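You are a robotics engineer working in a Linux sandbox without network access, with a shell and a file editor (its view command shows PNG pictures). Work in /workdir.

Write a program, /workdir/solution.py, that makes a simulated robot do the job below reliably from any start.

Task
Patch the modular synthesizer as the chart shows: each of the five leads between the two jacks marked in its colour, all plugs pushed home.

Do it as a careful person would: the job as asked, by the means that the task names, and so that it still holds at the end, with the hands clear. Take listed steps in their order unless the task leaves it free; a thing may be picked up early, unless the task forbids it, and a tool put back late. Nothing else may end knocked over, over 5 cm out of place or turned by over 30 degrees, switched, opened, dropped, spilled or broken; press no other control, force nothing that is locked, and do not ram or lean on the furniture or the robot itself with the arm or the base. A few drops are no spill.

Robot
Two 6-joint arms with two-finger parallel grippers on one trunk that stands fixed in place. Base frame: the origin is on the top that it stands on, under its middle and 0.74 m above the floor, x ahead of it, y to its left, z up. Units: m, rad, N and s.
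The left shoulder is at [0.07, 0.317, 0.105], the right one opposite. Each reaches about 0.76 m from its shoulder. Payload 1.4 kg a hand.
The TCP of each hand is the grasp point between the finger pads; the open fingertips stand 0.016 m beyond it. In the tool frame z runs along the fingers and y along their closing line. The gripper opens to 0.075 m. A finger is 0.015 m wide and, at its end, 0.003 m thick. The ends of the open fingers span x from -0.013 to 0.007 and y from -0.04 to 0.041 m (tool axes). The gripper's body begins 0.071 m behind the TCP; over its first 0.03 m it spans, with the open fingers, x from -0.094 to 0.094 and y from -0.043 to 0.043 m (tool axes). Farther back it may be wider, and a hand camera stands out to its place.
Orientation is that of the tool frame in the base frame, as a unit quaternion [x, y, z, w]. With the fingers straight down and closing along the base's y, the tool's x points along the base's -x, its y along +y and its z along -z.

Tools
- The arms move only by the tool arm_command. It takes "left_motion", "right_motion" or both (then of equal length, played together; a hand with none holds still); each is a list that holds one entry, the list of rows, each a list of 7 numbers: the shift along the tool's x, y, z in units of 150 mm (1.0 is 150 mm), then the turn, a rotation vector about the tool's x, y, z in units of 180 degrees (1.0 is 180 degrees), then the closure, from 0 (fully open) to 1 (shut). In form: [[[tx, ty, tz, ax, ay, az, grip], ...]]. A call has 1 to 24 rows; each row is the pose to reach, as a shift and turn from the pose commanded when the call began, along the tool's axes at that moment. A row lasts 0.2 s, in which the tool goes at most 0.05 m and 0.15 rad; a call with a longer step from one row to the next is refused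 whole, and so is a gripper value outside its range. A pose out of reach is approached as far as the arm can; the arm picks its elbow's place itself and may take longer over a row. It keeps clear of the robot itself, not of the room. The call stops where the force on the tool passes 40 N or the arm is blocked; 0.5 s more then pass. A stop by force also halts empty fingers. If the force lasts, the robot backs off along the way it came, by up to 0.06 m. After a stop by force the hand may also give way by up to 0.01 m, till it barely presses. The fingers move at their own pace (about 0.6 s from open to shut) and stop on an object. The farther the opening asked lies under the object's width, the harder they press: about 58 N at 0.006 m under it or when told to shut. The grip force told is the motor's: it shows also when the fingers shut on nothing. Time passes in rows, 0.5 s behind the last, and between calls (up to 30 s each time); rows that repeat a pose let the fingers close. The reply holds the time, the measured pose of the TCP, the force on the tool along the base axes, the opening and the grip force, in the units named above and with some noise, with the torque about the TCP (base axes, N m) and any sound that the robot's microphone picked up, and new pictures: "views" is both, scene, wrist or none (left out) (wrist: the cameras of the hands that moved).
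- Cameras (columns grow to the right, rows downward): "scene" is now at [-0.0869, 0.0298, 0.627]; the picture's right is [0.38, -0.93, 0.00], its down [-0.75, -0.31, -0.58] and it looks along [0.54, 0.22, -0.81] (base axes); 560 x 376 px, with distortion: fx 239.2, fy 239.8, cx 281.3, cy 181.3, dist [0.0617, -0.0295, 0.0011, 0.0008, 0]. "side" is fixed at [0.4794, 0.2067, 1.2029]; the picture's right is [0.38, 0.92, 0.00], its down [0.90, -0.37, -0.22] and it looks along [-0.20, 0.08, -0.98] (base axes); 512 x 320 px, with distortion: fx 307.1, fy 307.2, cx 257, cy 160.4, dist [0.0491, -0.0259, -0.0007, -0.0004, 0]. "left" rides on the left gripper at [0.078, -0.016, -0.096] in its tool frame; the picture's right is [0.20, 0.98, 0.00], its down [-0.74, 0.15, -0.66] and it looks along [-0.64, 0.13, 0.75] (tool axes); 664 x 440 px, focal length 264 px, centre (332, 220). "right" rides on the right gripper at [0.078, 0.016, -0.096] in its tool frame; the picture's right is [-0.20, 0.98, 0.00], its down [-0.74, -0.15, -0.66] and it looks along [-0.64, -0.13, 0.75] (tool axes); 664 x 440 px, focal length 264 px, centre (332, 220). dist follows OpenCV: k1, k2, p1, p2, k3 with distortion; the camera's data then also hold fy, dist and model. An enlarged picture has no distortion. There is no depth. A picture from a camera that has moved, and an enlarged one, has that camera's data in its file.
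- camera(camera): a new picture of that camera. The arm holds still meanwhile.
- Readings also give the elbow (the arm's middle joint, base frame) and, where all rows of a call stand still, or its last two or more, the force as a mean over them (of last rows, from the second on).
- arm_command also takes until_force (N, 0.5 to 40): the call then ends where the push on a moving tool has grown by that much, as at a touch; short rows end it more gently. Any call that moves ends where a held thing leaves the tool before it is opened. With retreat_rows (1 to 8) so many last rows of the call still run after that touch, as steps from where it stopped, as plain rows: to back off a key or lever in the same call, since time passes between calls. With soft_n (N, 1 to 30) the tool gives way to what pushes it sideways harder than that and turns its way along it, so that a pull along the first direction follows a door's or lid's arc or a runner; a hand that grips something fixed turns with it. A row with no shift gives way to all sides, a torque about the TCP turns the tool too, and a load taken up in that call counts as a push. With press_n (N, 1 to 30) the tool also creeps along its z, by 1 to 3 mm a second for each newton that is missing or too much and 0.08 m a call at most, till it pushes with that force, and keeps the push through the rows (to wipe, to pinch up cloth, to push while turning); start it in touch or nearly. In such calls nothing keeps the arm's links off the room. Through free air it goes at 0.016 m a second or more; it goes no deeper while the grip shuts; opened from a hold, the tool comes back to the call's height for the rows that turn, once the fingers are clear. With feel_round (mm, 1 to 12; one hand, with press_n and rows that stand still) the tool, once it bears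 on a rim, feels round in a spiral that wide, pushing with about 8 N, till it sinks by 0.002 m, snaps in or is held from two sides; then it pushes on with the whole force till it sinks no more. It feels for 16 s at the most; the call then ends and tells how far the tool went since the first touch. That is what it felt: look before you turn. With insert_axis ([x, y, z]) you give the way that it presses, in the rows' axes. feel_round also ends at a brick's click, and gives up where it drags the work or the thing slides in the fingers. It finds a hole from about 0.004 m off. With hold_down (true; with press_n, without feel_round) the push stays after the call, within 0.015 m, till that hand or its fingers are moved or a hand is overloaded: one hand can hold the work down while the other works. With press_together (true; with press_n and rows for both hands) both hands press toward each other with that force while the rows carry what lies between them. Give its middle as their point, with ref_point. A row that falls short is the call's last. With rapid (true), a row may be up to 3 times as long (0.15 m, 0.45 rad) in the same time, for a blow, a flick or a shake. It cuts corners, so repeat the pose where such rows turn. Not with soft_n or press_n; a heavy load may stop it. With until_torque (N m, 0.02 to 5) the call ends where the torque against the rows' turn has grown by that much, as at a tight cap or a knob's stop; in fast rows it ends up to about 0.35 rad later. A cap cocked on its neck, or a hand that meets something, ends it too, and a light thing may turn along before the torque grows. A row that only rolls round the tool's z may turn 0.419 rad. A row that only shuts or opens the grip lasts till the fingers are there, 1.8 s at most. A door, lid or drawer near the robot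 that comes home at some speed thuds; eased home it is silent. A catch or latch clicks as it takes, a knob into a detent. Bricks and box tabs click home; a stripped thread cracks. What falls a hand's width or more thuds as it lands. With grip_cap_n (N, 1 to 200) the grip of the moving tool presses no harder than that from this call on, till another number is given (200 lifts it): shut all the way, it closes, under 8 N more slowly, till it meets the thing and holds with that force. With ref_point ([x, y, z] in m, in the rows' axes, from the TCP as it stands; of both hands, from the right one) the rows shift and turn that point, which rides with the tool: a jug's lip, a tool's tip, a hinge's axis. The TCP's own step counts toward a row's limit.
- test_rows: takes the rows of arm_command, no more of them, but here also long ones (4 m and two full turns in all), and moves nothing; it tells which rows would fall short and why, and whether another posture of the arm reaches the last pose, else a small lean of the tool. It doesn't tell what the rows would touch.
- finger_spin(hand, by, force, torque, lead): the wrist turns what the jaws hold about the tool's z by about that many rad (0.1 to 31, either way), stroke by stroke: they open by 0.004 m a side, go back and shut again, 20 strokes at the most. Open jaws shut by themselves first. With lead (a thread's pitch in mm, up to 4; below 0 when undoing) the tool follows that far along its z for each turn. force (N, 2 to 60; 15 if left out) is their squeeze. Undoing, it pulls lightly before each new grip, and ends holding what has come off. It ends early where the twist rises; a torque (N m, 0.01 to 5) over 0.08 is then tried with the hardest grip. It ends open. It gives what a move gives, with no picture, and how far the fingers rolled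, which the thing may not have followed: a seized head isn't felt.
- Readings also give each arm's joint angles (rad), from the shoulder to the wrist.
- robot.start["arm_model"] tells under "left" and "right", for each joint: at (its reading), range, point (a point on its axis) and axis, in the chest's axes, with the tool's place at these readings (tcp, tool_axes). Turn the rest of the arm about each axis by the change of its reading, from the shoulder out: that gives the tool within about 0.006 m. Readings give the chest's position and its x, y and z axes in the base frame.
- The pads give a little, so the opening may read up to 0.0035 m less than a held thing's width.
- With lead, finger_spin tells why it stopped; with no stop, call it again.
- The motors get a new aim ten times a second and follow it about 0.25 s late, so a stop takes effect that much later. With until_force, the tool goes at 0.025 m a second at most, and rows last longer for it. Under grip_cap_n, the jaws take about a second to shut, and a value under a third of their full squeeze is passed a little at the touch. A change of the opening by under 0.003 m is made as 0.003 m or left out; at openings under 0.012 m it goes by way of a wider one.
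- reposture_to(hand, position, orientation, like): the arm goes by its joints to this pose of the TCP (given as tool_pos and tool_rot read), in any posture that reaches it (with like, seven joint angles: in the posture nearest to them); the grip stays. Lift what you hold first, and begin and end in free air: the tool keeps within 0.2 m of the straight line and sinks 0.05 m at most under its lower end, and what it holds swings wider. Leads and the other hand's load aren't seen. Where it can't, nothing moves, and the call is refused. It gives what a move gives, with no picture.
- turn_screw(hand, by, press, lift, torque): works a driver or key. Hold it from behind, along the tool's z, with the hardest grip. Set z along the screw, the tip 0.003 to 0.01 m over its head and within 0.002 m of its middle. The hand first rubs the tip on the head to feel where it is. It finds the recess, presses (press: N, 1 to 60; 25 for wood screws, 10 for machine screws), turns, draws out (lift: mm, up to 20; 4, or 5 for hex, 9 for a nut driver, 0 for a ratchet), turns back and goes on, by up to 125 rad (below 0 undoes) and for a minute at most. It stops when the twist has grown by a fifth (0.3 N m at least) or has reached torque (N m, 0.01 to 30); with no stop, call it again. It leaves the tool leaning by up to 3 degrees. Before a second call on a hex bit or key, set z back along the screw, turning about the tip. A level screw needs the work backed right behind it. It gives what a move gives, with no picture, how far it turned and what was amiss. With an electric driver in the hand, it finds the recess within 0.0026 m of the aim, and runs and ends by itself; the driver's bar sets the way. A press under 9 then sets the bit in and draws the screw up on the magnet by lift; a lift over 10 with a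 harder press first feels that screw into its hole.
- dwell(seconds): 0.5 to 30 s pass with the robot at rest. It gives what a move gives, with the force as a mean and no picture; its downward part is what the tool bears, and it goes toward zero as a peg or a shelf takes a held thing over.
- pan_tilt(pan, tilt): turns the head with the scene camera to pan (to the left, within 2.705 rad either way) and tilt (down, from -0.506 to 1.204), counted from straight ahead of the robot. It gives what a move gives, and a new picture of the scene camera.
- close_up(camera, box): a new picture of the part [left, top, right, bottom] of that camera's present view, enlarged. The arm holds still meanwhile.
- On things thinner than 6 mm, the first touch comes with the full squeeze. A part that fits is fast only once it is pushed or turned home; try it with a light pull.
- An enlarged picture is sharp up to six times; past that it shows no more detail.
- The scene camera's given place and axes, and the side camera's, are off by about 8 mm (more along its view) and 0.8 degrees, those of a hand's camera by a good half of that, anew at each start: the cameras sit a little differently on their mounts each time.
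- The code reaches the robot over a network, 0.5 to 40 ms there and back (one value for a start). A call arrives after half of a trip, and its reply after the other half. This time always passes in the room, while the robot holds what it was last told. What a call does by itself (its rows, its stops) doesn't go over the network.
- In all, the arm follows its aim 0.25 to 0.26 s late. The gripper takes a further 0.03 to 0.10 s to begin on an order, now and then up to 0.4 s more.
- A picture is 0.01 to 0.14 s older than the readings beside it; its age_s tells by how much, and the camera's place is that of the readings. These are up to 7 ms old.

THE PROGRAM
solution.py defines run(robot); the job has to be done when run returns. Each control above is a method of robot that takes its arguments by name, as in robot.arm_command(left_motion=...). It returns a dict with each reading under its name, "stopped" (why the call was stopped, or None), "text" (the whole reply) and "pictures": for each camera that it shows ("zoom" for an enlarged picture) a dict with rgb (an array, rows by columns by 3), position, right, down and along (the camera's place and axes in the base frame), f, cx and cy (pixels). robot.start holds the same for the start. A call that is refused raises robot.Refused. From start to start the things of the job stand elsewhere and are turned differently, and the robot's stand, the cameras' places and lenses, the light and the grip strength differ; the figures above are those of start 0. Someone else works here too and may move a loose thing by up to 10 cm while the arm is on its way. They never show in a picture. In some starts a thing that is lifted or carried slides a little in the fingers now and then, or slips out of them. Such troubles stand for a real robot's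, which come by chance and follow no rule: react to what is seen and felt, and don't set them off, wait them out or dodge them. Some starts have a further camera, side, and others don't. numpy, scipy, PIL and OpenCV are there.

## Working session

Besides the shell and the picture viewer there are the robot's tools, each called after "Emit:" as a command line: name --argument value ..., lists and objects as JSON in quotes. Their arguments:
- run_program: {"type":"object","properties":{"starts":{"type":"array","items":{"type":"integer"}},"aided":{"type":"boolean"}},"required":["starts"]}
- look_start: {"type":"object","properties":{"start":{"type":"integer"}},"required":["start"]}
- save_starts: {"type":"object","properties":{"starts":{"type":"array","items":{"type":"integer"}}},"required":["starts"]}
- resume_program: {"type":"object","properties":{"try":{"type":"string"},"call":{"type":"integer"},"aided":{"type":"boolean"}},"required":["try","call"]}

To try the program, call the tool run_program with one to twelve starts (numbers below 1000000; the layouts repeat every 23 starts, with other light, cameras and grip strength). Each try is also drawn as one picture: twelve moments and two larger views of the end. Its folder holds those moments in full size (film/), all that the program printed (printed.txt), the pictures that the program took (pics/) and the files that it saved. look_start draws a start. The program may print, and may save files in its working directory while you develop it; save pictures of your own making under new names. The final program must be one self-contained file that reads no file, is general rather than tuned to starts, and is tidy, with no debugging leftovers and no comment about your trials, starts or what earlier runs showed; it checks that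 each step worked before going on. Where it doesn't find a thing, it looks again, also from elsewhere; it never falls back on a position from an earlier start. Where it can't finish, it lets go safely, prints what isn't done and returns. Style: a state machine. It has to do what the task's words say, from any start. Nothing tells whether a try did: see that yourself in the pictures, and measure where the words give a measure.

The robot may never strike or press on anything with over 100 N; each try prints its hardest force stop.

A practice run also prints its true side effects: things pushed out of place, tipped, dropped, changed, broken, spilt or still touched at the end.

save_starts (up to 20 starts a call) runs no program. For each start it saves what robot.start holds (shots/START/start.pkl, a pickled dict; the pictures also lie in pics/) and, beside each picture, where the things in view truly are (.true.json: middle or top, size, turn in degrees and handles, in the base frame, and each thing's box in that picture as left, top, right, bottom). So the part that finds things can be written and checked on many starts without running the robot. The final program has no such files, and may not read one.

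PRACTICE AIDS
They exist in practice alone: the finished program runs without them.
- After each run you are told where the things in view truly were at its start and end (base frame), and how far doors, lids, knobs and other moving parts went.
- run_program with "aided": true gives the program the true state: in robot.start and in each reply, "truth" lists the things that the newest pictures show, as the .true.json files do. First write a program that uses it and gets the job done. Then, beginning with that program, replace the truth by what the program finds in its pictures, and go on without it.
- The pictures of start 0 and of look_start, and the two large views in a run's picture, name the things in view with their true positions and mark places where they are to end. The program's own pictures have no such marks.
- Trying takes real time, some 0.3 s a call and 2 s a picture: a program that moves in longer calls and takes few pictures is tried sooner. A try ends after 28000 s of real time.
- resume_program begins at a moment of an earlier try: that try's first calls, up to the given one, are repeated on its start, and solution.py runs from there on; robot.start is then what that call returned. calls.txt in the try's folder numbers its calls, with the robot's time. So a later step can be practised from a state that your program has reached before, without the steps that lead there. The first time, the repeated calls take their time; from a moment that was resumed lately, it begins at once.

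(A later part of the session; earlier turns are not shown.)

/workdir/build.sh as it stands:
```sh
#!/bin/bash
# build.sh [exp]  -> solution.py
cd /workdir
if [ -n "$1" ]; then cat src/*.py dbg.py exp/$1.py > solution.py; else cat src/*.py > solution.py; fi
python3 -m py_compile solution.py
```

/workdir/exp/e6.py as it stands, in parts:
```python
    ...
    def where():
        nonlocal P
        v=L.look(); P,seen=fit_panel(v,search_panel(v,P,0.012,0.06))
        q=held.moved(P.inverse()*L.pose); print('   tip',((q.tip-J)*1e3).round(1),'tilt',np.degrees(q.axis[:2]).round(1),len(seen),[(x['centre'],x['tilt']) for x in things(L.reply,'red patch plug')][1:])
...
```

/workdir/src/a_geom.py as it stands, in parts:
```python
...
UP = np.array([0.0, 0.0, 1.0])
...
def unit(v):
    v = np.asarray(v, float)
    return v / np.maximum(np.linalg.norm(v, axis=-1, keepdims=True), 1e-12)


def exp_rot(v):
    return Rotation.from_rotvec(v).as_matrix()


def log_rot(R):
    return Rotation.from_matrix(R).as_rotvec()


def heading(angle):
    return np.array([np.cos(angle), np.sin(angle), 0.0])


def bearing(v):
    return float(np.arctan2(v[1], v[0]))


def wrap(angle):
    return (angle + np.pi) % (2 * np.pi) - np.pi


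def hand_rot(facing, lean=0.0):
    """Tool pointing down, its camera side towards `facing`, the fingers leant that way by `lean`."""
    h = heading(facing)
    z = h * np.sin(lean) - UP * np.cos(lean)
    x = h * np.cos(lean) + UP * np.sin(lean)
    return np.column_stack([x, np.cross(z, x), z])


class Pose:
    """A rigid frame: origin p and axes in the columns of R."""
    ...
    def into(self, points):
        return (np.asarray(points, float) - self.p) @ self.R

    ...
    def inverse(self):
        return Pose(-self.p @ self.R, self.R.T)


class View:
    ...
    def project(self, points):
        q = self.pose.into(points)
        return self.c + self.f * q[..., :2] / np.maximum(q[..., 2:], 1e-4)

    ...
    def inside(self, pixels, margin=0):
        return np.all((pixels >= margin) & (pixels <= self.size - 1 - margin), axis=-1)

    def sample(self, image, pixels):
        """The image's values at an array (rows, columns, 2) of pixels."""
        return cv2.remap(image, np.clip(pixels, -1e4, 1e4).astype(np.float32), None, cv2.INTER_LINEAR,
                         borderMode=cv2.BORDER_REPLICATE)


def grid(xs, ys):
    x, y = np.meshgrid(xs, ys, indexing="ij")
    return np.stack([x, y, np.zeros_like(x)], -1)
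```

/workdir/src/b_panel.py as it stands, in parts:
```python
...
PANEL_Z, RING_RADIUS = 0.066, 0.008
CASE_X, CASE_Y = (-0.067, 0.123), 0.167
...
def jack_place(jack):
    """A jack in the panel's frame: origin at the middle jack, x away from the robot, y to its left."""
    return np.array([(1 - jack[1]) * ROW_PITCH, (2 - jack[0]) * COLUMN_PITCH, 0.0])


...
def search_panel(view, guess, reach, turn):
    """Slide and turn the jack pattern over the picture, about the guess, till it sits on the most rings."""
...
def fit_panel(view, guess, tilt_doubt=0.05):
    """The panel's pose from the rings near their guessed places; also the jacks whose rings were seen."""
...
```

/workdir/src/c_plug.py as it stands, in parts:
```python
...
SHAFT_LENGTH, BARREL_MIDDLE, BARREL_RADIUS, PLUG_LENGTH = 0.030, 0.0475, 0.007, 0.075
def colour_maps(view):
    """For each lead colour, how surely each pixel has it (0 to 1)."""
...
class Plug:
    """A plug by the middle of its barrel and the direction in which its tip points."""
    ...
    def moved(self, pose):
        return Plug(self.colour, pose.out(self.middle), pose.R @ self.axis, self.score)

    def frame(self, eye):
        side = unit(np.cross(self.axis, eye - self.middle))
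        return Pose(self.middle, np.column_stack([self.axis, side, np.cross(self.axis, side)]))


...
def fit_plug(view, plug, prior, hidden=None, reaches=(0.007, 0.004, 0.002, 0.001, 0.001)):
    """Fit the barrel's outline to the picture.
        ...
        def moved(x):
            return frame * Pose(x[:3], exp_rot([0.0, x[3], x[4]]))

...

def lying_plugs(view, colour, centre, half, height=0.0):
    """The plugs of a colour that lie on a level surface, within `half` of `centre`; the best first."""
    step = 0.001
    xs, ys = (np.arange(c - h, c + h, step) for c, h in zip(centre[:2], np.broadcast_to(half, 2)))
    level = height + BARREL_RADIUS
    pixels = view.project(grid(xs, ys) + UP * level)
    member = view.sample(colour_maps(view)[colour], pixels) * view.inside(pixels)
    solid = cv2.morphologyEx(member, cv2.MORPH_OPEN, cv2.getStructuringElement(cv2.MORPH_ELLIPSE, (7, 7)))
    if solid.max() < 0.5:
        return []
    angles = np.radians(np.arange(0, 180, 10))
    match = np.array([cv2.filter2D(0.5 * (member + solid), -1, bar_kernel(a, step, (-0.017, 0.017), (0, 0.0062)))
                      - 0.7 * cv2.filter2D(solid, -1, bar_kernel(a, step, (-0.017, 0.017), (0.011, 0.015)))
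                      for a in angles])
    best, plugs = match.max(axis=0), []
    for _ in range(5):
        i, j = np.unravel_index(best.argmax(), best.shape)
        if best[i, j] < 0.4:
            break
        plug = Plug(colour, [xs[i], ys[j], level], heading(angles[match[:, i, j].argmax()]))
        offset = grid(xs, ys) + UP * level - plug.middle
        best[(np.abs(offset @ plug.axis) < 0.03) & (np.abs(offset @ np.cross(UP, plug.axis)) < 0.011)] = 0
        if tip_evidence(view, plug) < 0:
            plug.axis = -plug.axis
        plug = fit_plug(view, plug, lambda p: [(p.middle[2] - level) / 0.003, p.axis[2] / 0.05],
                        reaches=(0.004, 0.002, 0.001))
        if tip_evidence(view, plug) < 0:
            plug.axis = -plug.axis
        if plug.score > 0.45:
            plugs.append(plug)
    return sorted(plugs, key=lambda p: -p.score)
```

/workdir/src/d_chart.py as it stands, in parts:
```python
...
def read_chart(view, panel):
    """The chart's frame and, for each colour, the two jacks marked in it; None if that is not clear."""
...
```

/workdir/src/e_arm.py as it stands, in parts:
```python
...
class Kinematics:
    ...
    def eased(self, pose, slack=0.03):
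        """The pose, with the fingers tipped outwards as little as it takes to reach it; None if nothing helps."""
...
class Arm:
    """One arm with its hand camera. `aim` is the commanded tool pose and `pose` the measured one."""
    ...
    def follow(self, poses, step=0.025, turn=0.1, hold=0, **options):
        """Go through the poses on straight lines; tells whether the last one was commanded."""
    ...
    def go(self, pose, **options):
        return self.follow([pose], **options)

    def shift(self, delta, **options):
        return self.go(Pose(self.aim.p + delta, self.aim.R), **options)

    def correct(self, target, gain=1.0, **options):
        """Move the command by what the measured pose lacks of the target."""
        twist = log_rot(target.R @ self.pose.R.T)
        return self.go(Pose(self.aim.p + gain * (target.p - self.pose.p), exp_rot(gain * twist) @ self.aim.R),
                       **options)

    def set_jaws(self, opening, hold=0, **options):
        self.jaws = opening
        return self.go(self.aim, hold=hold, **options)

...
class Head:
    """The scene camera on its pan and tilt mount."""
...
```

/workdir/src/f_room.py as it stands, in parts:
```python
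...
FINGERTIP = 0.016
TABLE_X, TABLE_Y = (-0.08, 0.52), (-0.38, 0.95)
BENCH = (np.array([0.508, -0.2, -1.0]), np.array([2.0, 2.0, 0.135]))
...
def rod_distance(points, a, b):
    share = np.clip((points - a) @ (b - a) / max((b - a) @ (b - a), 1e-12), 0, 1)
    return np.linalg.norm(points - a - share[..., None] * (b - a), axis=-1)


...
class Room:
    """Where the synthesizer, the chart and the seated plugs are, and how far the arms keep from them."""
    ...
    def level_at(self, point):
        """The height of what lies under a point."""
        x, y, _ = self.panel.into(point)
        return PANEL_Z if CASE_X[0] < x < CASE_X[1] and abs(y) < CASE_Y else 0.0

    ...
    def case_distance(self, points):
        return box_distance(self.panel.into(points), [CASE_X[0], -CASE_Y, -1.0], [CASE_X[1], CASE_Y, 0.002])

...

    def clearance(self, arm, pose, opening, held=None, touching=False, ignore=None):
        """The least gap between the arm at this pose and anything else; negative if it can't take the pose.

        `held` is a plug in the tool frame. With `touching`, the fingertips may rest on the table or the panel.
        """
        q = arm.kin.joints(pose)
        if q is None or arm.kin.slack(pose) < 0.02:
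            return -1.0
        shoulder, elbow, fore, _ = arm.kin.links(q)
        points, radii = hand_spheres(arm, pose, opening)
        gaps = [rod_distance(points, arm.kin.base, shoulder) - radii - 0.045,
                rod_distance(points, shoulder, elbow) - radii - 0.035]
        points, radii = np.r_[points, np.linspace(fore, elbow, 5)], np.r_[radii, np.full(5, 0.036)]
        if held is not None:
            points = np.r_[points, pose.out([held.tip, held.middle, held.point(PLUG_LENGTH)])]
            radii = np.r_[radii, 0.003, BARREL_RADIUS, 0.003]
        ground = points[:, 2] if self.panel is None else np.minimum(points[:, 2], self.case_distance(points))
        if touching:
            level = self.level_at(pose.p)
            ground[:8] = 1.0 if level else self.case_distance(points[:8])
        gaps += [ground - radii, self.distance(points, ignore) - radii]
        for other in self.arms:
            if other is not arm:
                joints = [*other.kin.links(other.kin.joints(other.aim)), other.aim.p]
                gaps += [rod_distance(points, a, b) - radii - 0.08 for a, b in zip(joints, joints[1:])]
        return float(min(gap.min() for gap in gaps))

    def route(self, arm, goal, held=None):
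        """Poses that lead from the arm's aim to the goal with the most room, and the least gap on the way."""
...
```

```bash
cd /workdir && python3 - <<'E'
s=open('src/c_plug.py').read()
s=s.replace('''def lying_plugs(view, colour, centre, half, height=0.0):
    """The plugs of a colour that lie on a level surface, within `half` of `centre`; the best first."""
    step = 0.001
    xs, ys = (np.arange(c - h, c + h, step) for c, h in zip(centre[:2], np.broadcast_to(half, 2)))
    level = height + BARREL_RADIUS
    pixels = view.project(grid(xs, ys) + UP * level)
    member = view.sample(colour_maps(view)[colour], pixels) * view.inside(pixels)
''','''def lying_plugs(view, colour, centre, half, height, in_sight):
    """The plugs of a colour on a level surface, within `half` of `centre`, at places that `in_sight` allows."""
    step = 0.001
    xs, ys = (np.arange(c - half, c + half, step) for c in centre[:2])
    level = height + BARREL_RADIUS
    places = grid(xs, ys) + UP * level
    pixels = view.project(places)
    member = view.sample(colour_maps(view)[colour], pixels) * (view.inside(pixels) & in_sight(places))
''')
s=s.replace("offset = grid(xs, ys) + UP * level - plug.middle","offset = places - plug.middle")
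s=s.replace('''    return sorted(plugs, key=lambda p: -p.score)
''','''    return plugs


# Where the pads hold a plug that was taken off the table, in the tool frame.
PINCH = np.array([-0.003, 0.0, 0.011])


def pitch_in_hand(held):
    """The angle from the fingers' direction to a held plug's, counted towards the camera's side."""
    return float(np.arctan2(held.axis[0], held.axis[2]))


def held_plug(view, colour):
    """The plug between the fingers, from a hand camera's view whose pose is given in the tool frame."""
    near = np.sign(view.pose.p[1])

    def hidden(points):
        return (near * points[:, 1] > 0.004) & (points[:, 0] < 0.012) & (points[:, 2] < 0.021)

    def prior(plug):
        miss = np.cross(plug.middle - PINCH, plug.axis)[1]
        return [plug.middle[1] / 0.004, plug.axis[1] / 0.025, miss / 0.006, (plug.middle - PINCH) @ plug.axis / 0.015]

    along, across = np.mgrid[-0.027:0.0271:0.003, -0.0105:0.0106:0.007]
    sign = np.where((np.abs(along) < 0.017) & (np.abs(across) < 0.007), 1.0, -0.7)
    guesses = []
    for angle in np.radians(np.arange(-30, 150, 6)):
        axis = np.array([np.sin(angle), 0, np.cos(angle)])
        for slide in np.arange(-0.016, 0.0161, 0.004):
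            plug = Plug(colour, PINCH + slide * axis, axis)
            points = plug.frame(view.pose.p).out(np.stack([along, across, 0 * along], -1))
            guesses.append((np.sum(view.sample(colour_maps(view)[colour], view.project(points)) * sign), angle, plug))
    guesses.sort(key=lambda guess: -guess[0])
    other = next(guess for guess in guesses if abs(guess[1] - guesses[0][1]) > 0.35)
    return max((fit_plug(view, guess[2], prior, hidden) for guess in (guesses[0], other)), key=lambda p: p.score)
''')
open('src/c_plug.py','w').write(s)

s=open('src/f_room.py').read()
s=s.replace('''    def clearance(self''','''    def in_sight(self, eye, places, height):
        """Which places lie on the table (height 0) or the panel, with neither chart nor case in front of them."""
        def crosses(frame, low, high):
            a, b = frame.into(eye), frame.into(places)
            share = a[2] / np.where(b[..., 2] == a[2], 1e-9, a[2] - b[..., 2])
            at = (a + share[..., None] * (b - a))[..., :2]
            return (share > 0) & (share < 1.15) & np.all((at > low) & (at < high), axis=-1)

        on_case = crosses(self.panel, [CASE_X[0], -CASE_Y], [CASE_X[1], CASE_Y])
        if height:
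            return on_case
        on_table = np.all((places[..., :2] > TABLE[0]) & (places[..., :2] < TABLE[1]), axis=-1)
        return on_table & ~on_case & (self.case_distance(places) > -0.01) \\
            & ~crosses(self.chart, [-0.13, -0.2], [0.16, 0.2])

    def loose_plugs(self, view, colour, centre, half):
        """The plugs of a colour that lie about within `half` of `centre`; the clearest first."""
        plugs = [plug for height in (0.0, PANEL_Z) for plug in
                 lying_plugs(view, colour, centre, half, height, lambda p: self.in_sight(view.pose.p, p, height))]
        standing = [self.panel.out(jack_place(jack) + UP * 0.0175) for jack in self.seated if self.seated[jack] == colour]
        loose = []
        for plug in sorted(plugs, key=lambda p: -p.score):
            sight = unit(plug.middle - view.pose.p)
            if all(np.linalg.norm(np.cross(point - plug.middle, sight)) > 0.012
                   for point in standing + [other.middle for other in loose]):
                loose.append(plug)
        return loose

    def clearance(self''')
s=s.replace("TABLE_X, TABLE_Y = (-0.08, 0.52), (-0.38, 0.95)","TABLE = (np.array([-0.08, -0.38]), np.array([0.53, 0.95]))")
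open('src/f_room.py','w').write(s)
E
cat > src/g_plan.py <<'E'


# ------------------------------------------------------------------ choosing grips and places

WORK_OPENING, HOVER, LOW = 0.033, 0.065, 0.022
CORD_LENGTH = 0.36


def backed(pose, distance):
    """The pose drawn back along the fingers."""
    return Pose(pose.p - distance * pose.R[:, 2], pose.R)


def grip_pose(room, point, R):
    """The tool pose that has a lying thing between the pads, with the fingertips down on what it lies on."""
    pose = Pose(point - R @ PINCH, R)
    corners = pose.out([(x, y, FINGERTIP) for x in (-0.011, 0.005) for y in (-0.008, 0.008)])
    sunk = max(room.level_at(point), point[2] - 0.012) - corners[:, 2].min()
    return backed(pose, sunk / max(-R[2, 2], 0.5))


def hover_pose(arm, grip):
    """From where a grip is approached: back along the fingers, tipped as far as the reach demands."""
    return arm.kin.eased(backed(grip, HOVER), 0.05)


def grip_room(room, arm, grip):
    """The least gap on the way down to a grip."""
    gap = room.clearance(arm, grip, WORK_OPENING, touching=True)
    if gap < 0:
        return gap
    hover = hover_pose(arm, grip)
    if hover is None:
        return -1.0
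    return min(gap, *(room.clearance(arm, pose, WORK_OPENING, touching=True) for pose in (backed(grip, LOW), hover)))


def best_grip(room, arm, point, axis, tip_to_camera):
    """The cost and tool pose of the best grip across `axis`; with `tip_to_camera`, one fit for turning the plug."""
    options = []
    for facing in bearing(axis) + np.radians(np.arange(0, 360, 9)):
        for lean in np.radians(np.arange(-30, 31, 10)):
            R = hand_rot(facing, lean)
            x, y, z = axis @ R
            skew, pitch = abs(np.arcsin(y)), np.arctan2(x, z)
            if skew > 0.48 or tip_to_camera and not -0.1 < pitch < 1.8:
                continue
            cost = 1.3 * skew + 2 * skew ** 2 + (abs(lean - 0.17) * 0.6 if tip_to_camera else abs(lean) * 0.6)
            options += [(cost + 1.2 * abs(roll) + 2 * roll ** 2, roll, R) for roll in np.radians(np.arange(-32, 33, 8))]
    best = (np.inf, None)
    for cost, roll, R in sorted(options, key=lambda option: option[0]):
        if cost >= best[0]:
            break
        grip = grip_pose(room, point, exp_rot(unit(axis * [1, 1, 0] + 1e-6 * R[:, 0]) * roll) @ R)
        gap = grip_room(room, arm, grip)
        if gap > 0:
            cost += 40 * max(0.012 - gap, 0) + 2 * max(0.12 - arm.kin.slack(backed(grip, LOW)), 0)
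            best = min(best, (cost, grip), key=lambda option: option[0])
    return best


def pose_for(held, middle, axis, roll=0.0):
    """The tool pose that brings a plug held crosswise to a place, pointing along the level `axis`."""
    pitch = pitch_in_hand(held)
    R = hand_rot(bearing(axis), np.pi / 2 - pitch) if pitch > 0 else hand_rot(bearing(-axis), -np.pi / 2 - pitch)
    R = exp_rot(axis * roll) @ R
    return Pose(middle - R @ held.middle, R)


def best_drop(room, arm, held, anchor, clutter):
    """Where to lay a held plug so that the left hand can take it tip first: the plug there, and the tool pose.

    `anchor` is where the lead's other end is seated, if it is; `clutter` holds points of other leads.
    """
    left, now = room.arms[0], held.moved(arm.pose)
    side = np.sign(room.panel.into(now.middle)[1])
    options = []
    for x in np.arange(-0.04, 0.13, 0.02):
        for y in CASE_Y + np.arange(0.055, 0.16, 0.02):
            middle = room.panel.out([x, side * y, 0]) * [1, 1, 0] + UP * BARREL_RADIUS
            for direction in np.radians(np.arange(0, 360, 12)):
                plug = Plug(held.colour, middle, heading(direction))
                tail = plug.point(PLUG_LENGTH + 0.03)
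                cost = 0.35 * abs(wrap(direction - bearing(now.axis))) + 1.5 * np.linalg.norm(middle - now.middle) \
                    + 3 * (y - CASE_Y) + 20 * max(0.025 - room.case_distance(np.array([plug.tip, tail])).min(), 0)
                if anchor is not None:
                    cost += 20 * max(np.linalg.norm(tail - anchor) - 0.62 * CORD_LENGTH, 0)
                if len(clutter):
                    cost += 25 * max(0.04 - rod_distance(clutter, plug.tip, tail).min(), 0)
                options.append((cost, plug))
    best = (np.inf, None, None)
    for cost, plug in sorted(options, key=lambda option: option[0]):
        if cost >= best[0]:
            break
        pick = grip_pose(room, plug.middle, hand_rot(bearing(plug.axis), 0.0))
        slack = left.kin.slack(backed(pick, LOW))
        gap = grip_room(room, left, pick) if slack > 0 else -1.0
        if gap < 0.005:
            continue
        cost += 2 * max(0.3 - slack, 0) + 20 * max(0.02 - gap, 0)
        for pitch, roll in np.radians([(0, 0), (12, 0), (-12, 0), (0, 12), (0, -12), (24, 0), (-24, 0)]):
            R = pose_for(held, plug.middle, plug.axis, roll).R @ exp_rot([0, pitch, 0])
            drop = grip_pose(room, plug.middle, R)
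            if grip_room(room, arm, drop) > 0.003:
                best = min(best, (cost + abs(pitch) + abs(roll), plug, drop), key=lambda option: option[0])
                break
    return best[1:]


def pivot_path(room, arm, held, anchor, wanted):
    """Tool poses that wipe a lightly held plug's shaft along a side of the case till it is `wanted` off the fingers."""
    side = np.sign(room.panel.into(arm.pose.p)[1])
    facing = bearing(-side * room.panel.R[:, 1])
    pinch = held.middle + (PINCH - held.middle) @ held.axis * held.axis
    length, pitch = np.linalg.norm(held.tip - pinch), pitch_in_hand(held)
    best = (np.inf, None)
    for x in np.arange(-0.04, 0.11, 0.02):
        for first in np.radians([-15, -25, -35]):
            last = max(first, np.radians(-22))
            slant, final = pitch + first, wanted + last
            top = length * np.cos(slant) - 0.020
            stations = [(length * np.sin(slant) + 0.022, top, first), (length * np.sin(slant) + 0.002, top, first),
                        (length * np.sin(0.6 * slant + 0.4 * final), length * np.cos(0.6 * slant) - 0.016, first),
                        (0.003 + (length - 0.017) * np.sin(final), (length - 0.017) * np.cos(final), last)]
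            path = []
            for out, height, lean in stations:
                R = hand_rot(facing, lean)
                path.append(Pose(room.panel.out([x, side * (CASE_Y + out), 0.002 + height]) - R @ pinch, R))
            gap = min(room.clearance(arm, pose, 0.014) for pose in path)
            if gap > 0:
                cost = 40 * max(0.015 - gap, 0) + 2 * max(slant - 0.9, 0) + 0.3 * abs(first) + abs(x - 0.06)
                if anchor is not None:
                    cost += 6 * max(np.linalg.norm(path[0].p - anchor) - 0.17, 0)
                best = min(best, (cost, path), key=lambda option: option[0])
    return best[1]


def upright_pose(panel, held, R, jack, height):
    """The tool pose nearest to `R` that holds the plug square to the panel, its tip at a height over a jack."""
    axis, down = R @ held.axis, -panel.R[:, 2]
    R = exp_rot(unit(np.cross(axis, down)) * np.arccos(np.clip(axis @ down, -1, 1))) @ R
    return Pose(panel.out(jack_place(jack) + UP * height) - R @ held.tip, R)


def best_stance(room, arm, held, jack, cord_end):
    """The hand's orientation for putting the held plug into a jack, its cord leaving towards `cord_end`."""
    wanted = bearing(room.panel.out(jack_place(jack)) - cord_end)
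    best = (np.inf, None)
    for facing in np.radians(np.arange(0, 360, 6)):
        poses = [upright_pose(room.panel, held, hand_rot(facing, -pitch_in_hand(held)), jack, height)
                 for height in (0.02, -SHAFT_LENGTH)]
        gap = min(room.clearance(arm, pose, 0.02) for pose in poses)
        if gap > 0:
            slack = min(arm.kin.slack(pose) for pose in poses)
            cost = 0.4 * abs(wrap(facing - wanted)) + 60 * max(0.012 - gap, 0) + 5 * max(0.25 - slack, 0)
            best = min(best, (cost, poses[0].R), key=lambda option: option[0])
    return best[1]
E
cat > src/h_job.py <<'E'


# ------------------------------------------------------------------ the job

ORDER = ["yellow", "purple", "blue", "red", "green"]
HELD_PITCH = np.radians(12)


class Hitch(Exception):
    """A step did not work out."""


def post(arm, direction, reach, height, tilt):
    """A pose with the hand stretched out from its arm's foot, tipped outwards by `tilt` degrees."""
    direction = np.radians(direction)
    return Pose(arm.kin.base + reach * heading(direction) + UP * height, hand_rot(direction + np.pi, -np.radians(tilt)))


class Job:
    """The state machine. Each state is a method that returns the next state, or None at the end."""

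    def __init__(self, robot):
        self.robot, self.head = robot, Head(robot)
        self.left, self.right = Arm(robot, "left"), Arm(robot, "right")
        self.room = Room([self.left, self.right])
        self.rest = {self.left: post(self.left, 87, 0.36, 0.18, 17), self.right: post(self.right, -15, 0.22, 0.22, 20)}
        self.marked = {}
        self.colour = self.jack = self.plug = self.held = self.grip = self.last_seen = None
        self.arm, self.direct = self.left, False
        self.clutter = np.zeros((0, 3))
        self.tries = 0

    # -- helpers

    def travel(self, arm, goal, held=None):
        path, gap = self.room.route(arm, goal, held)
        if path is None:
            raise Hitch("no way there")
        arm.follow(path, step=0.045, turn=0.145)
        if np.linalg.norm(arm.pose.p - goal.p) > 0.02:
            raise Hitch("the arm did not get there")

    def anchor(self):
        """Where the present lead's other plug is seated, if it is."""
        for jack, colour in self.room.seated.items():
            if colour == self.colour:
                return self.room.panel.out(jack_place(jack))
        return None

    def touch_down(self, arm, distance):
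        """Go along the fingers till their tips bear, about `distance` ahead."""
        ahead = arm.pose.R[:, 2]
        arm.shift(ahead * (distance + 0.004), step=0.008)
        for _ in range(4):
            if (arm.aim.p - arm.pose.p) @ ahead > 0.0045:
                break
            arm.shift(ahead * 0.003)
        arm.shift(-ahead * max((arm.aim.p - arm.pose.p) @ ahead - 0.0025, 0.0))

    def holds_barrel(self, arm):
        return 0.0100 < arm.opening < 0.0165

    def measure_held(self):
        arm = self.left
        view = arm.look(arm.pose.out(self.held.point(0.038)), 3.6)
        view.pose = arm.mount
        return held_plug(view, self.colour)

    def choose_grip(self, plugs):
        """Choose a plug, a hand and a grip; tells whether there is any."""
        best = (np.inf,)
        for arm, direct, extra in ((self.left, True, 0.0), (self.right, False, 1.0), (self.left, False, 1.0)):
            for plug in plugs:
                cost = extra + 2 * (1 - plug.score)
                if cost < best[0]:
                    effort, grip = best_grip(self.room, arm, plug.middle, plug.axis, direct)
                    best = min(best, (cost + effort, plug, arm, direct, grip), key=lambda option: option[0])
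        if best[0] == np.inf:
            return False
        self.plug, self.arm, self.direct, self.grip = best[1:]
        return True

    # -- states

    def survey(self):
        self.travel(self.left, self.rest[self.left])
        self.travel(self.right, self.rest[self.right])
        guess = Pose([0.21, 0.26, PANEL_Z], np.eye(3))
        for centre, radius in (([0.28, 0.26, 0.09], 0.26), ([0.3, 0.26, 0.1], 0.36)):
            view = self.head.look(centre, radius)
            panel, seen = fit_panel(view, search_panel(view, guess, 0.13, 0.25), 0.01)
            reading = read_chart(view, panel) if len(seen) >= 12 else None
            if reading:
                lift = Pose(UP * (PANEL_Z - panel.p[2]), np.eye(3))
                self.room.panel = Pose((lift * panel).p, exp_rot(UP * bearing(panel.R[:, 0])))
                self.room.chart, self.marked = lift * reading[0], reading[1]
                return self.choose_lead
        return None

    def choose_lead(self):
        for colour in ORDER:
            if any(jack not in self.room.seated for jack in self.marked[colour]):
                if colour != self.colour:
                    self.colour, self.last_seen = colour, None
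                self.tries = 0
                return self.search
        return self.finish

    def search(self):
        room, left = self.room, self.left

        def right_side():
            if left.aim.p[1] < 0.25:
                self.travel(left, post(left, 15, 0.24, 0.27, 30))
            centre = [0.3, -0.08, 0] if self.anchor() is None else room.panel.out([0.04, -0.25, -PANEL_Z])
            return self.head.look(centre, 0.24), centre, 0.3

        def left_side(direction, reach, height, tilt):
            self.travel(left, post(left, direction, reach, height, tilt))
            return left.look(), [0.28, 0.62, 0], 0.28

        looks = [right_side, lambda: left_side(55, 0.24, 0.22, 18), lambda: left_side(50, 0.38, 0.2, 22)]
        if self.last_seen is not None and self.last_seen[1] > room.panel.p[1] or self.last_seen is None and self.colour in ("red", "green"):
            looks = looks[1:] + looks[:1]
        for look in looks:
            view, centre, half = look()
            if self.choose_grip(room.loose_plugs(view, self.colour, centre, half)[:2]):
                return self.approach
        return self.finish

    def approach(self):
        """Come down over the plug, looking again at each stage."""
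        self.tries += 1
        if self.tries > 8:
            return self.finish
        arm = self.arm
        if arm is self.left and np.linalg.norm(self.right.aim.p - self.rest[self.right].p) > 0.03:
            self.travel(self.right, self.rest[self.right])
        if arm is self.right and self.left.aim.p[1] < 0.25:
            self.travel(self.left, post(self.left, 15, 0.24, 0.27, 30))
        arm.jaws = WORK_OPENING
        self.travel(arm, hover_pose(arm, self.grip))
        for zoom, half in ((1.5, 0.09), (2.0, 0.04)):
            before = self.grip
            plugs = self.room.loose_plugs(arm.look(self.plug.middle, zoom), self.colour, self.plug.middle, half)
            if half < 0.05:
                plugs = [plug for plug in plugs if np.linalg.norm(plug.middle - self.plug.middle) < 0.02]
            if not self.choose_grip(plugs[:2]):
                arm.go(hover_pose(arm, before))
                return self.search
            if self.arm is not arm or np.linalg.norm(log_rot(before.R.T @ self.grip.R)) > 0.7:
                arm.go(hover_pose(arm, before))
                return self.approach
            arm.go(backed(self.grip, LOW))
        arm.correct(backed(self.grip, LOW))
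        return self.take

    def take(self):
        arm = self.arm
        self.last_seen = self.plug.middle
        self.touch_down(arm, LOW)
        arm.set_jaws(0.0, hold=2, grip_cap_n=200)
        if self.holds_barrel(arm):
            arm.follow([backed(self.grip, LOW), hover_pose(arm, self.grip)], step=0.015)
        if not self.holds_barrel(arm):
            arm.set_jaws(WORK_OPENING)
            arm.follow([backed(self.grip, LOW), hover_pose(arm, self.grip)])
            return self.approach
        held = self.plug.moved(self.grip.inverse())
        self.held = Plug(self.colour, held.middle * [1, 0, 1], held.axis * [1, 0, 1])
        return self.turn_plug if self.direct else self.lay_down

    def lay_down(self):
        arm = self.arm
        plug, drop = best_drop(self.room, arm, self.held, self.anchor(), self.clutter)
        if plug is None:
            plug, drop = self.plug, self.grip
        self.travel(arm, hover_pose(arm, drop), self.held)
        arm.go(backed(drop, LOW))
        self.touch_down(arm, LOW)
        arm.set_jaws(WORK_OPENING)
        arm.follow([backed(drop, LOW), hover_pose(arm, drop)])
        self.held, self.last_seen, plug.score = None, plug.middle, 1.0
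        if arm is self.right:
            self.travel(arm, self.rest[arm])
        return self.approach if self.choose_grip([plug]) else self.search

    def turn_plug(self):
        """Swing the plug in the fingers, against the side of the case, till it points along them."""
        arm, room = self.left, self.room
        for attempt in range(4):
            self.held = self.measure_held()
            if not self.holds_barrel(arm) or self.held.score < 0.4:
                raise Hitch("no plug seen in the hand")
            if pitch_in_hand(self.held) < HELD_PITCH + 0.22:
                return self.carry
            path = pivot_path(room, arm, self.held, self.anchor(), HELD_PITCH - 0.12 * attempt)
            if path is None:
                raise Hitch("no room to turn the plug")
            self.travel(arm, path[0], self.held)
            arm.set_jaws(0.0, grip_cap_n=8)
            arm.follow(path[1:], step=0.005, turn=0.05)
            arm.set_jaws(0.0, hold=1, grip_cap_n=200)
            self.held = Plug(self.colour, PINCH + [0, 0, 0.004], [np.sin(HELD_PITCH), 0, np.cos(HELD_PITCH)])
            arm.shift(unit((path[0].p - path[1].p)) * 0.035)
        raise Hitch("the plug does not turn")

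    def carry(self):
        arm, room = self.left, self.room
        free = [jack for jack in self.marked[self.colour] if jack not in room.seated]
        self.jack = min(free, key=lambda jack: np.linalg.norm(room.panel.out(jack_place(jack)) - arm.pose.p))
        anchor = self.anchor()
        R = best_stance(room, arm, self.held, self.jack, self.last_seen if anchor is None else anchor)
        if R is None:
            raise Hitch("the jack is out of reach")
        self.travel(arm, arm.kin.eased(upright_pose(room.panel, self.held, R, self.jack, 0.06), 0.05), self.held)
        arm.go(upright_pose(room.panel, self.held, R, self.jack, 0.018), step=0.015)
        return self.align

    def align(self):
        arm, panel = self.left, self.room.panel
        held = self.measure_held()
        if held.score > 0.4:
            self.held = held
        for k, height in enumerate((0.009, 0.005, 0.004, 0.004, 0.004, 0.004, 0.004)):
            view = arm.look()
            panel, seen = fit_panel(view, search_panel(view, panel, 0.02, 0.15) if k == 0 else panel, 0.1 if k == 0 else 0.02)
            if len(seen) < 4:
                raise Hitch("the panel is not seen")
            plug = self.held.moved(panel.inverse() * arm.pose)
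            miss = plug.tip - jack_place(self.jack)
            self.miss, self.seen = miss, seen
            if np.hypot(*miss[:2]) < 0.0008 and np.hypot(*plug.axis[:2]) < 0.025 and miss[2] < 0.007:
                break
            arm.correct(upright_pose(panel, self.held, arm.pose.R, self.jack, height))
        self.panel = panel
        return self.push

    def push(self):
        arm, panel = self.left, self.panel
        down = -panel.R[:, 2]

        def depth():
            return -panel.into(arm.pose.out(self.held.tip))[2]

        arm.shift(down * (0.012 - depth()), step=0.003)
        if depth() < 0.005:
            arm.shift(-down * 0.02)
            self.tries += 1
            return self.align if self.tries < 8 else self.finish
        snapped = False
        arm.shift(down * 0.018, step=0.004)
        while not snapped and (arm.aim.p - arm.pose.p) @ down < 0.032 and depth() < SHAFT_LENGTH + 0.008:
            arm.shift(down * 0.006, step=0.003)
            snapped = "snap" in arm.reply["text"]
        arm.shift(-down * max((arm.aim.p - arm.pose.p) @ down - 0.002, 0))
        self.room.seated[self.jack] = self.colour
        return self.let_go

    def let_go(self):
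        arm = self.left
        arm.set_jaws(0.028)
        self.held = None
        up = Pose(arm.aim.p + UP * 0.04, arm.aim.R)
        away = arm.kin.eased(Pose(up.p + UP * 0.07, up.R), 0.05)
        arm.follow([arm.kin.eased(up, 0.05), away], step=0.015)
        return self.choose_lead

    def finish(self):
        for arm in (self.right, self.left):
            self.travel(arm, self.rest[arm])
        return None


def run(robot):
    state = Job(robot).survey
    while state:
        state = state()
E
cat > dbg.py <<'E'


np.set_printoptions(precision=4,suppress=True,linewidth=220)
_LOG=open('log.txt','w')
def log(*a):
    print(*a,file=_LOG); _LOG.flush()
def things(r,name): return [t for t in r.get('truth',[]) if t['name']==name]
def extra(a): return [l for l in a.reply['text'].split('\n') if not l.startswith(('left_','right_','chest','head ','time')) and 'joints allow' not in l]
def say(a,tag=''):
    log('   ',a.side[0],tag,'t%.1f'%a.reply['time'],'p',a.pose.p.round(3),'z',a.pose.R[:,2].round(2),'f%d'%np.degrees(bearing(a.pose.R[:,0])),'err',np.round((a.pose.p-a.aim.p)*1e3,1),'F',a.force,'o',a.opening,a.reply[a.side+'_grip_force'],*extra(a))
def true_panel(c,yaw):
    R=exp_rot(UP*np.radians(yaw+90)); return Pose(np.array([c[0],c[1],PANEL_Z])+R@[-0.028,0,0],R)
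def ps(p): return None if p is None else '%s %s ax%s dir%d pitch%d s%.2f'%(p.colour,p.middle.round(4),p.axis.round(2),np.degrees(bearing(p.axis)),np.degrees(pitch_in_hand(p)),p.score)
_N=[0]; _PIC=[0]
class Spy:
    def __init__(s,r): s.r=r; s.start=r.start; s.Refused=r.Refused; s.time=0
    def __getattr__(s,n):
        def f(**k):
            rep=getattr(s.r,n)(**k); _N[0]+=1; s.time=rep.get('time',s.time)
            for c,p in (rep.get('pictures') or {}).items():
                log('      pic call',_N[0],n,k.get('camera',''),*[(t['name'][0],t['centre'],t['tilt']) for t in rep.get('truth',[]) if 'plug' in t['name'] and t['name'].startswith(str(_JOB[0].colour if _JOB else ''))])
            return rep
        return f
_JOB=[]
def _wrap(owner,name,show):
    f=owner[name] if isinstance(owner,dict) else getattr(owner,name)
    def g(*a,**k):
        r=f(*a,**k); show(r,*a,**k); return r
    if isinstance(owner,dict): owner[name]=g
    else: setattr(owner,name,g)
_wrap(Arm,'follow',lambda r,a,*x,**k: say(a,'' if r else 'FAILED'))
_wrap(Room,'loose_plugs',lambda r,*a,**k: log('      loose',[ps(p) for p in r]))
_wrap(Room,'route',lambda r,*a,**k: log('      route',r[0] and len(r[0]),'gap %.3f'%r[1],'top %.2f'%max(p.p[2] for p in r[0] or [a[2]])))
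_wrap(globals(),'held_plug',lambda r,*a,**k: log('      held',ps(r),'tip',r.tip))
_wrap(globals(),'fit_panel',lambda r,*a,**k: log('      panel',r[0].p,np.degrees(log_rot(r[0].R)).round(1),len(r[1])))
_wrap(globals(),'best_drop',lambda r,*a,**k: log('      drop',ps(r[0])))
_wrap(Job,'choose_grip',lambda r,j,*a,**k: log('      grip',r and (j.arm.side,j.direct,ps(j.plug),j.grip.R[:,2].round(2),int(np.degrees(bearing(j.grip.R[:,0]))))))
_wrap(Job,'align',lambda r,j: log('      miss',(j.miss*1e3).round(1)))
def drive(job,state,until=None,hook=None):
    import traceback
    _JOB[:]=[job]
    while state:
        log('==',state.__name__,job.colour,'call',_N[0],'t%.0f'%job.robot.time)
        name=state.__name__
        try: state=state()
        except Hitch as e:
            log('HITCH',e); print('HITCH',name,job.colour,e)
            if not hasattr(job,'recover'): return
            state=job.recover
        if hook: hook(job,name)
        if until and until(job,name): break
    print('seated',len(job.room.seated),'t',job.robot.time)
def peek(job,name):
    if name=='let_go':
        job.head.look(job.room.panel.out([0.03,0,0.04]),0.24)
E
cat > exp/full.py <<'E'
def run(robot):
    job=Job(Spy(robot)); drive(job,job.survey,hook=peek)
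E
./build.sh full
```

```text
(no output)
```

Emit:
run_program --starts '[2,0]' --aided true

```text
start 2: the program ran to its end; ended at 207 s after 144 calls; force stops 0; side effects: ms yellow lead b is still touched; ms yellow lead is still touched; picture: runs/013_start2/film.png
truly, at the start (base frame, m): red patch lead middle [0.288, 0.696, 0.003]; red patch plug middle [0.3, 0.571, 0.007], turned 178.0 degrees; red patch plug middle [0.26, 0.574, 0.007], turned 178.0 degrees; yellow patch lead middle [0.201, -0.286, 0.003]; yellow patch plug middle [0.252, -0.172, 0.007], turned -31.0 degrees; yellow patch plug middle [0.286, -0.194, 0.007], turned -32.0 degrees; green patch lead middle [0.481, 0.741, 0.003]; green patch plug middle [0.455, 0.617, 0.007], turned 152.0 degrees; green patch plug middle [0.421, 0.637, 0.007], turned 151.0 degrees; blue patch lead middle [0.34, -0.217, 0.003]; blue patch plug middle [0.324, -0.094, 0.007], turned 0.0 degrees; blue patch plug middle [0.364, -0.095, 0.007], turned 0.0 degrees; purple patch lead middle [0.469, -0.289, 0.003]; purple patch plug middle [0.416, -0.175, 0.007], turned 18.0 degrees; purple patch plug middle [0.455, -0.165, 0.007], turned 17.0 degrees; modular synthesizer middle [0.239, 0.204, 0.04], turned -91.0 degrees
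truly, at the end (base frame, m): red patch lead middle [0.288, 0.696, 0.003]; red patch plug middle [0.3, 0.571, 0.007], turned 178.0 degrees; red patch plug middle [0.26, 0.574, 0.007], turned 178.0 degrees; yellow patch lead middle [0.183, 0.077, 0.138]; yellow patch plug middle [0.213, 0.204, 0.088], turned -71.0 degrees; yellow patch plug middle [0.242, 0.018, 0.084], turned -120.0 degrees; green patch lead middle [0.481, 0.741, 0.003]; green patch plug middle [0.455, 0.617, 0.007], turned 152.0 degrees; green patch plug middle [0.421, 0.637, 0.007], turned 151.0 degrees; blue patch lead middle [0.341, -0.217, 0.003]; blue patch plug middle [0.333, -0.093, 0.007], turned 174.0 degrees; blue patch plug middle [0.364, -0.095, 0.007], turned -2.0 degrees; purple patch lead middle [0.469, -0.289, 0.003]; purple patch plug middle [0.416, -0.175, 0.007], turned 18.0 degrees; purple patch plug middle [0.455, -0.165, 0.007], turned 17.0 degrees; modular synthesizer middle [0.239, 0.204, 0.04], turned -91.0 degrees
solution.py:869: RuntimeWarning: invalid value encountered in arcsin
  skew, pitch = abs(np.arcsin(y)), np.arctan2(x, z)
HITCH turn_plug yellow the plug does not turn

start 0: the program ran to its end; ended at 679 s after 739 calls; force stops 1, the hardest at 40 N; side effects: none; picture: runs/013_start0/film.png
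truly, at the start (base frame, m): red patch lead middle [0.25, 0.752, 0.003]; red patch plug middle [0.289, 0.633, 0.007], turned -169.0 degrees; red patch plug middle [0.249, 0.627, 0.007], turned -169.0 degrees; yellow patch lead middle [0.272, -0.258, 0.003]; yellow patch plug middle [0.257, -0.134, 0.007], turned 0.0 degrees; yellow patch plug middle [0.297, -0.136, 0.007], turned -1.0 degrees; green patch lead middle [0.371, 0.716, 0.003]; green patch plug middle [0.412, 0.597, 0.007], turned -168.0 degrees; green patch plug middle [0.373, 0.591, 0.007], turned -168.0 degrees; blue patch lead middle [0.383, -0.141, 0.003]; blue patch plug middle [0.339, -0.024, 0.007], turned 14.0 degrees; blue patch plug middle [0.378, -0.016, 0.007], turned 15.0 degrees; purple patch lead middle [0.5, -0.245, 0.003]; purple patch plug middle [0.421, -0.148, 0.007], turned -152.0 degrees; purple patch plug middle [0.455, -0.129, 0.007], turned 29.0 degrees; modular synthesizer middle [0.23, 0.317, 0.04], turned -92.0 degrees
truly, at the end (base frame, m): red patch lead middle [0.25, 0.752, 0.003]; red patch plug middle [0.289, 0.633, 0.007], turned -169.0 degrees; red patch plug middle [0.249, 0.627, 0.007], turned -169.0 degrees; yellow patch lead middle [0.275, 0.233, 0.104]; yellow patch plug middle [0.23, 0.087, 0.024], turned 97.0 degrees; yellow patch plug middle [0.204, 0.318, 0.074], turned -19.0 degrees; green patch lead middle [0.371, 0.716, 0.003]; green patch plug middle [0.412, 0.597, 0.007], turned -168.0 degrees; green patch plug middle [0.373, 0.591, 0.007], turned -168.0 degrees; blue patch lead middle [0.383, -0.141, 0.003]; blue patch plug middle [0.339, -0.024, 0.007], turned 12.0 degrees; blue patch plug middle [0.378, -0.016, 0.007], turned 15.0 degrees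; purple patch lead middle [0.5, -0.245, 0.003]; purple patch plug middle [0.421, -0.148, 0.007], turned -152.0 degrees; purple patch plug middle [0.455, -0.129, 0.007], turned 29.0 degrees; patch chart middle [0.428, 0.297, 0.144], turned -88.0 degrees
HITCH search yellow the arm did not get there
```

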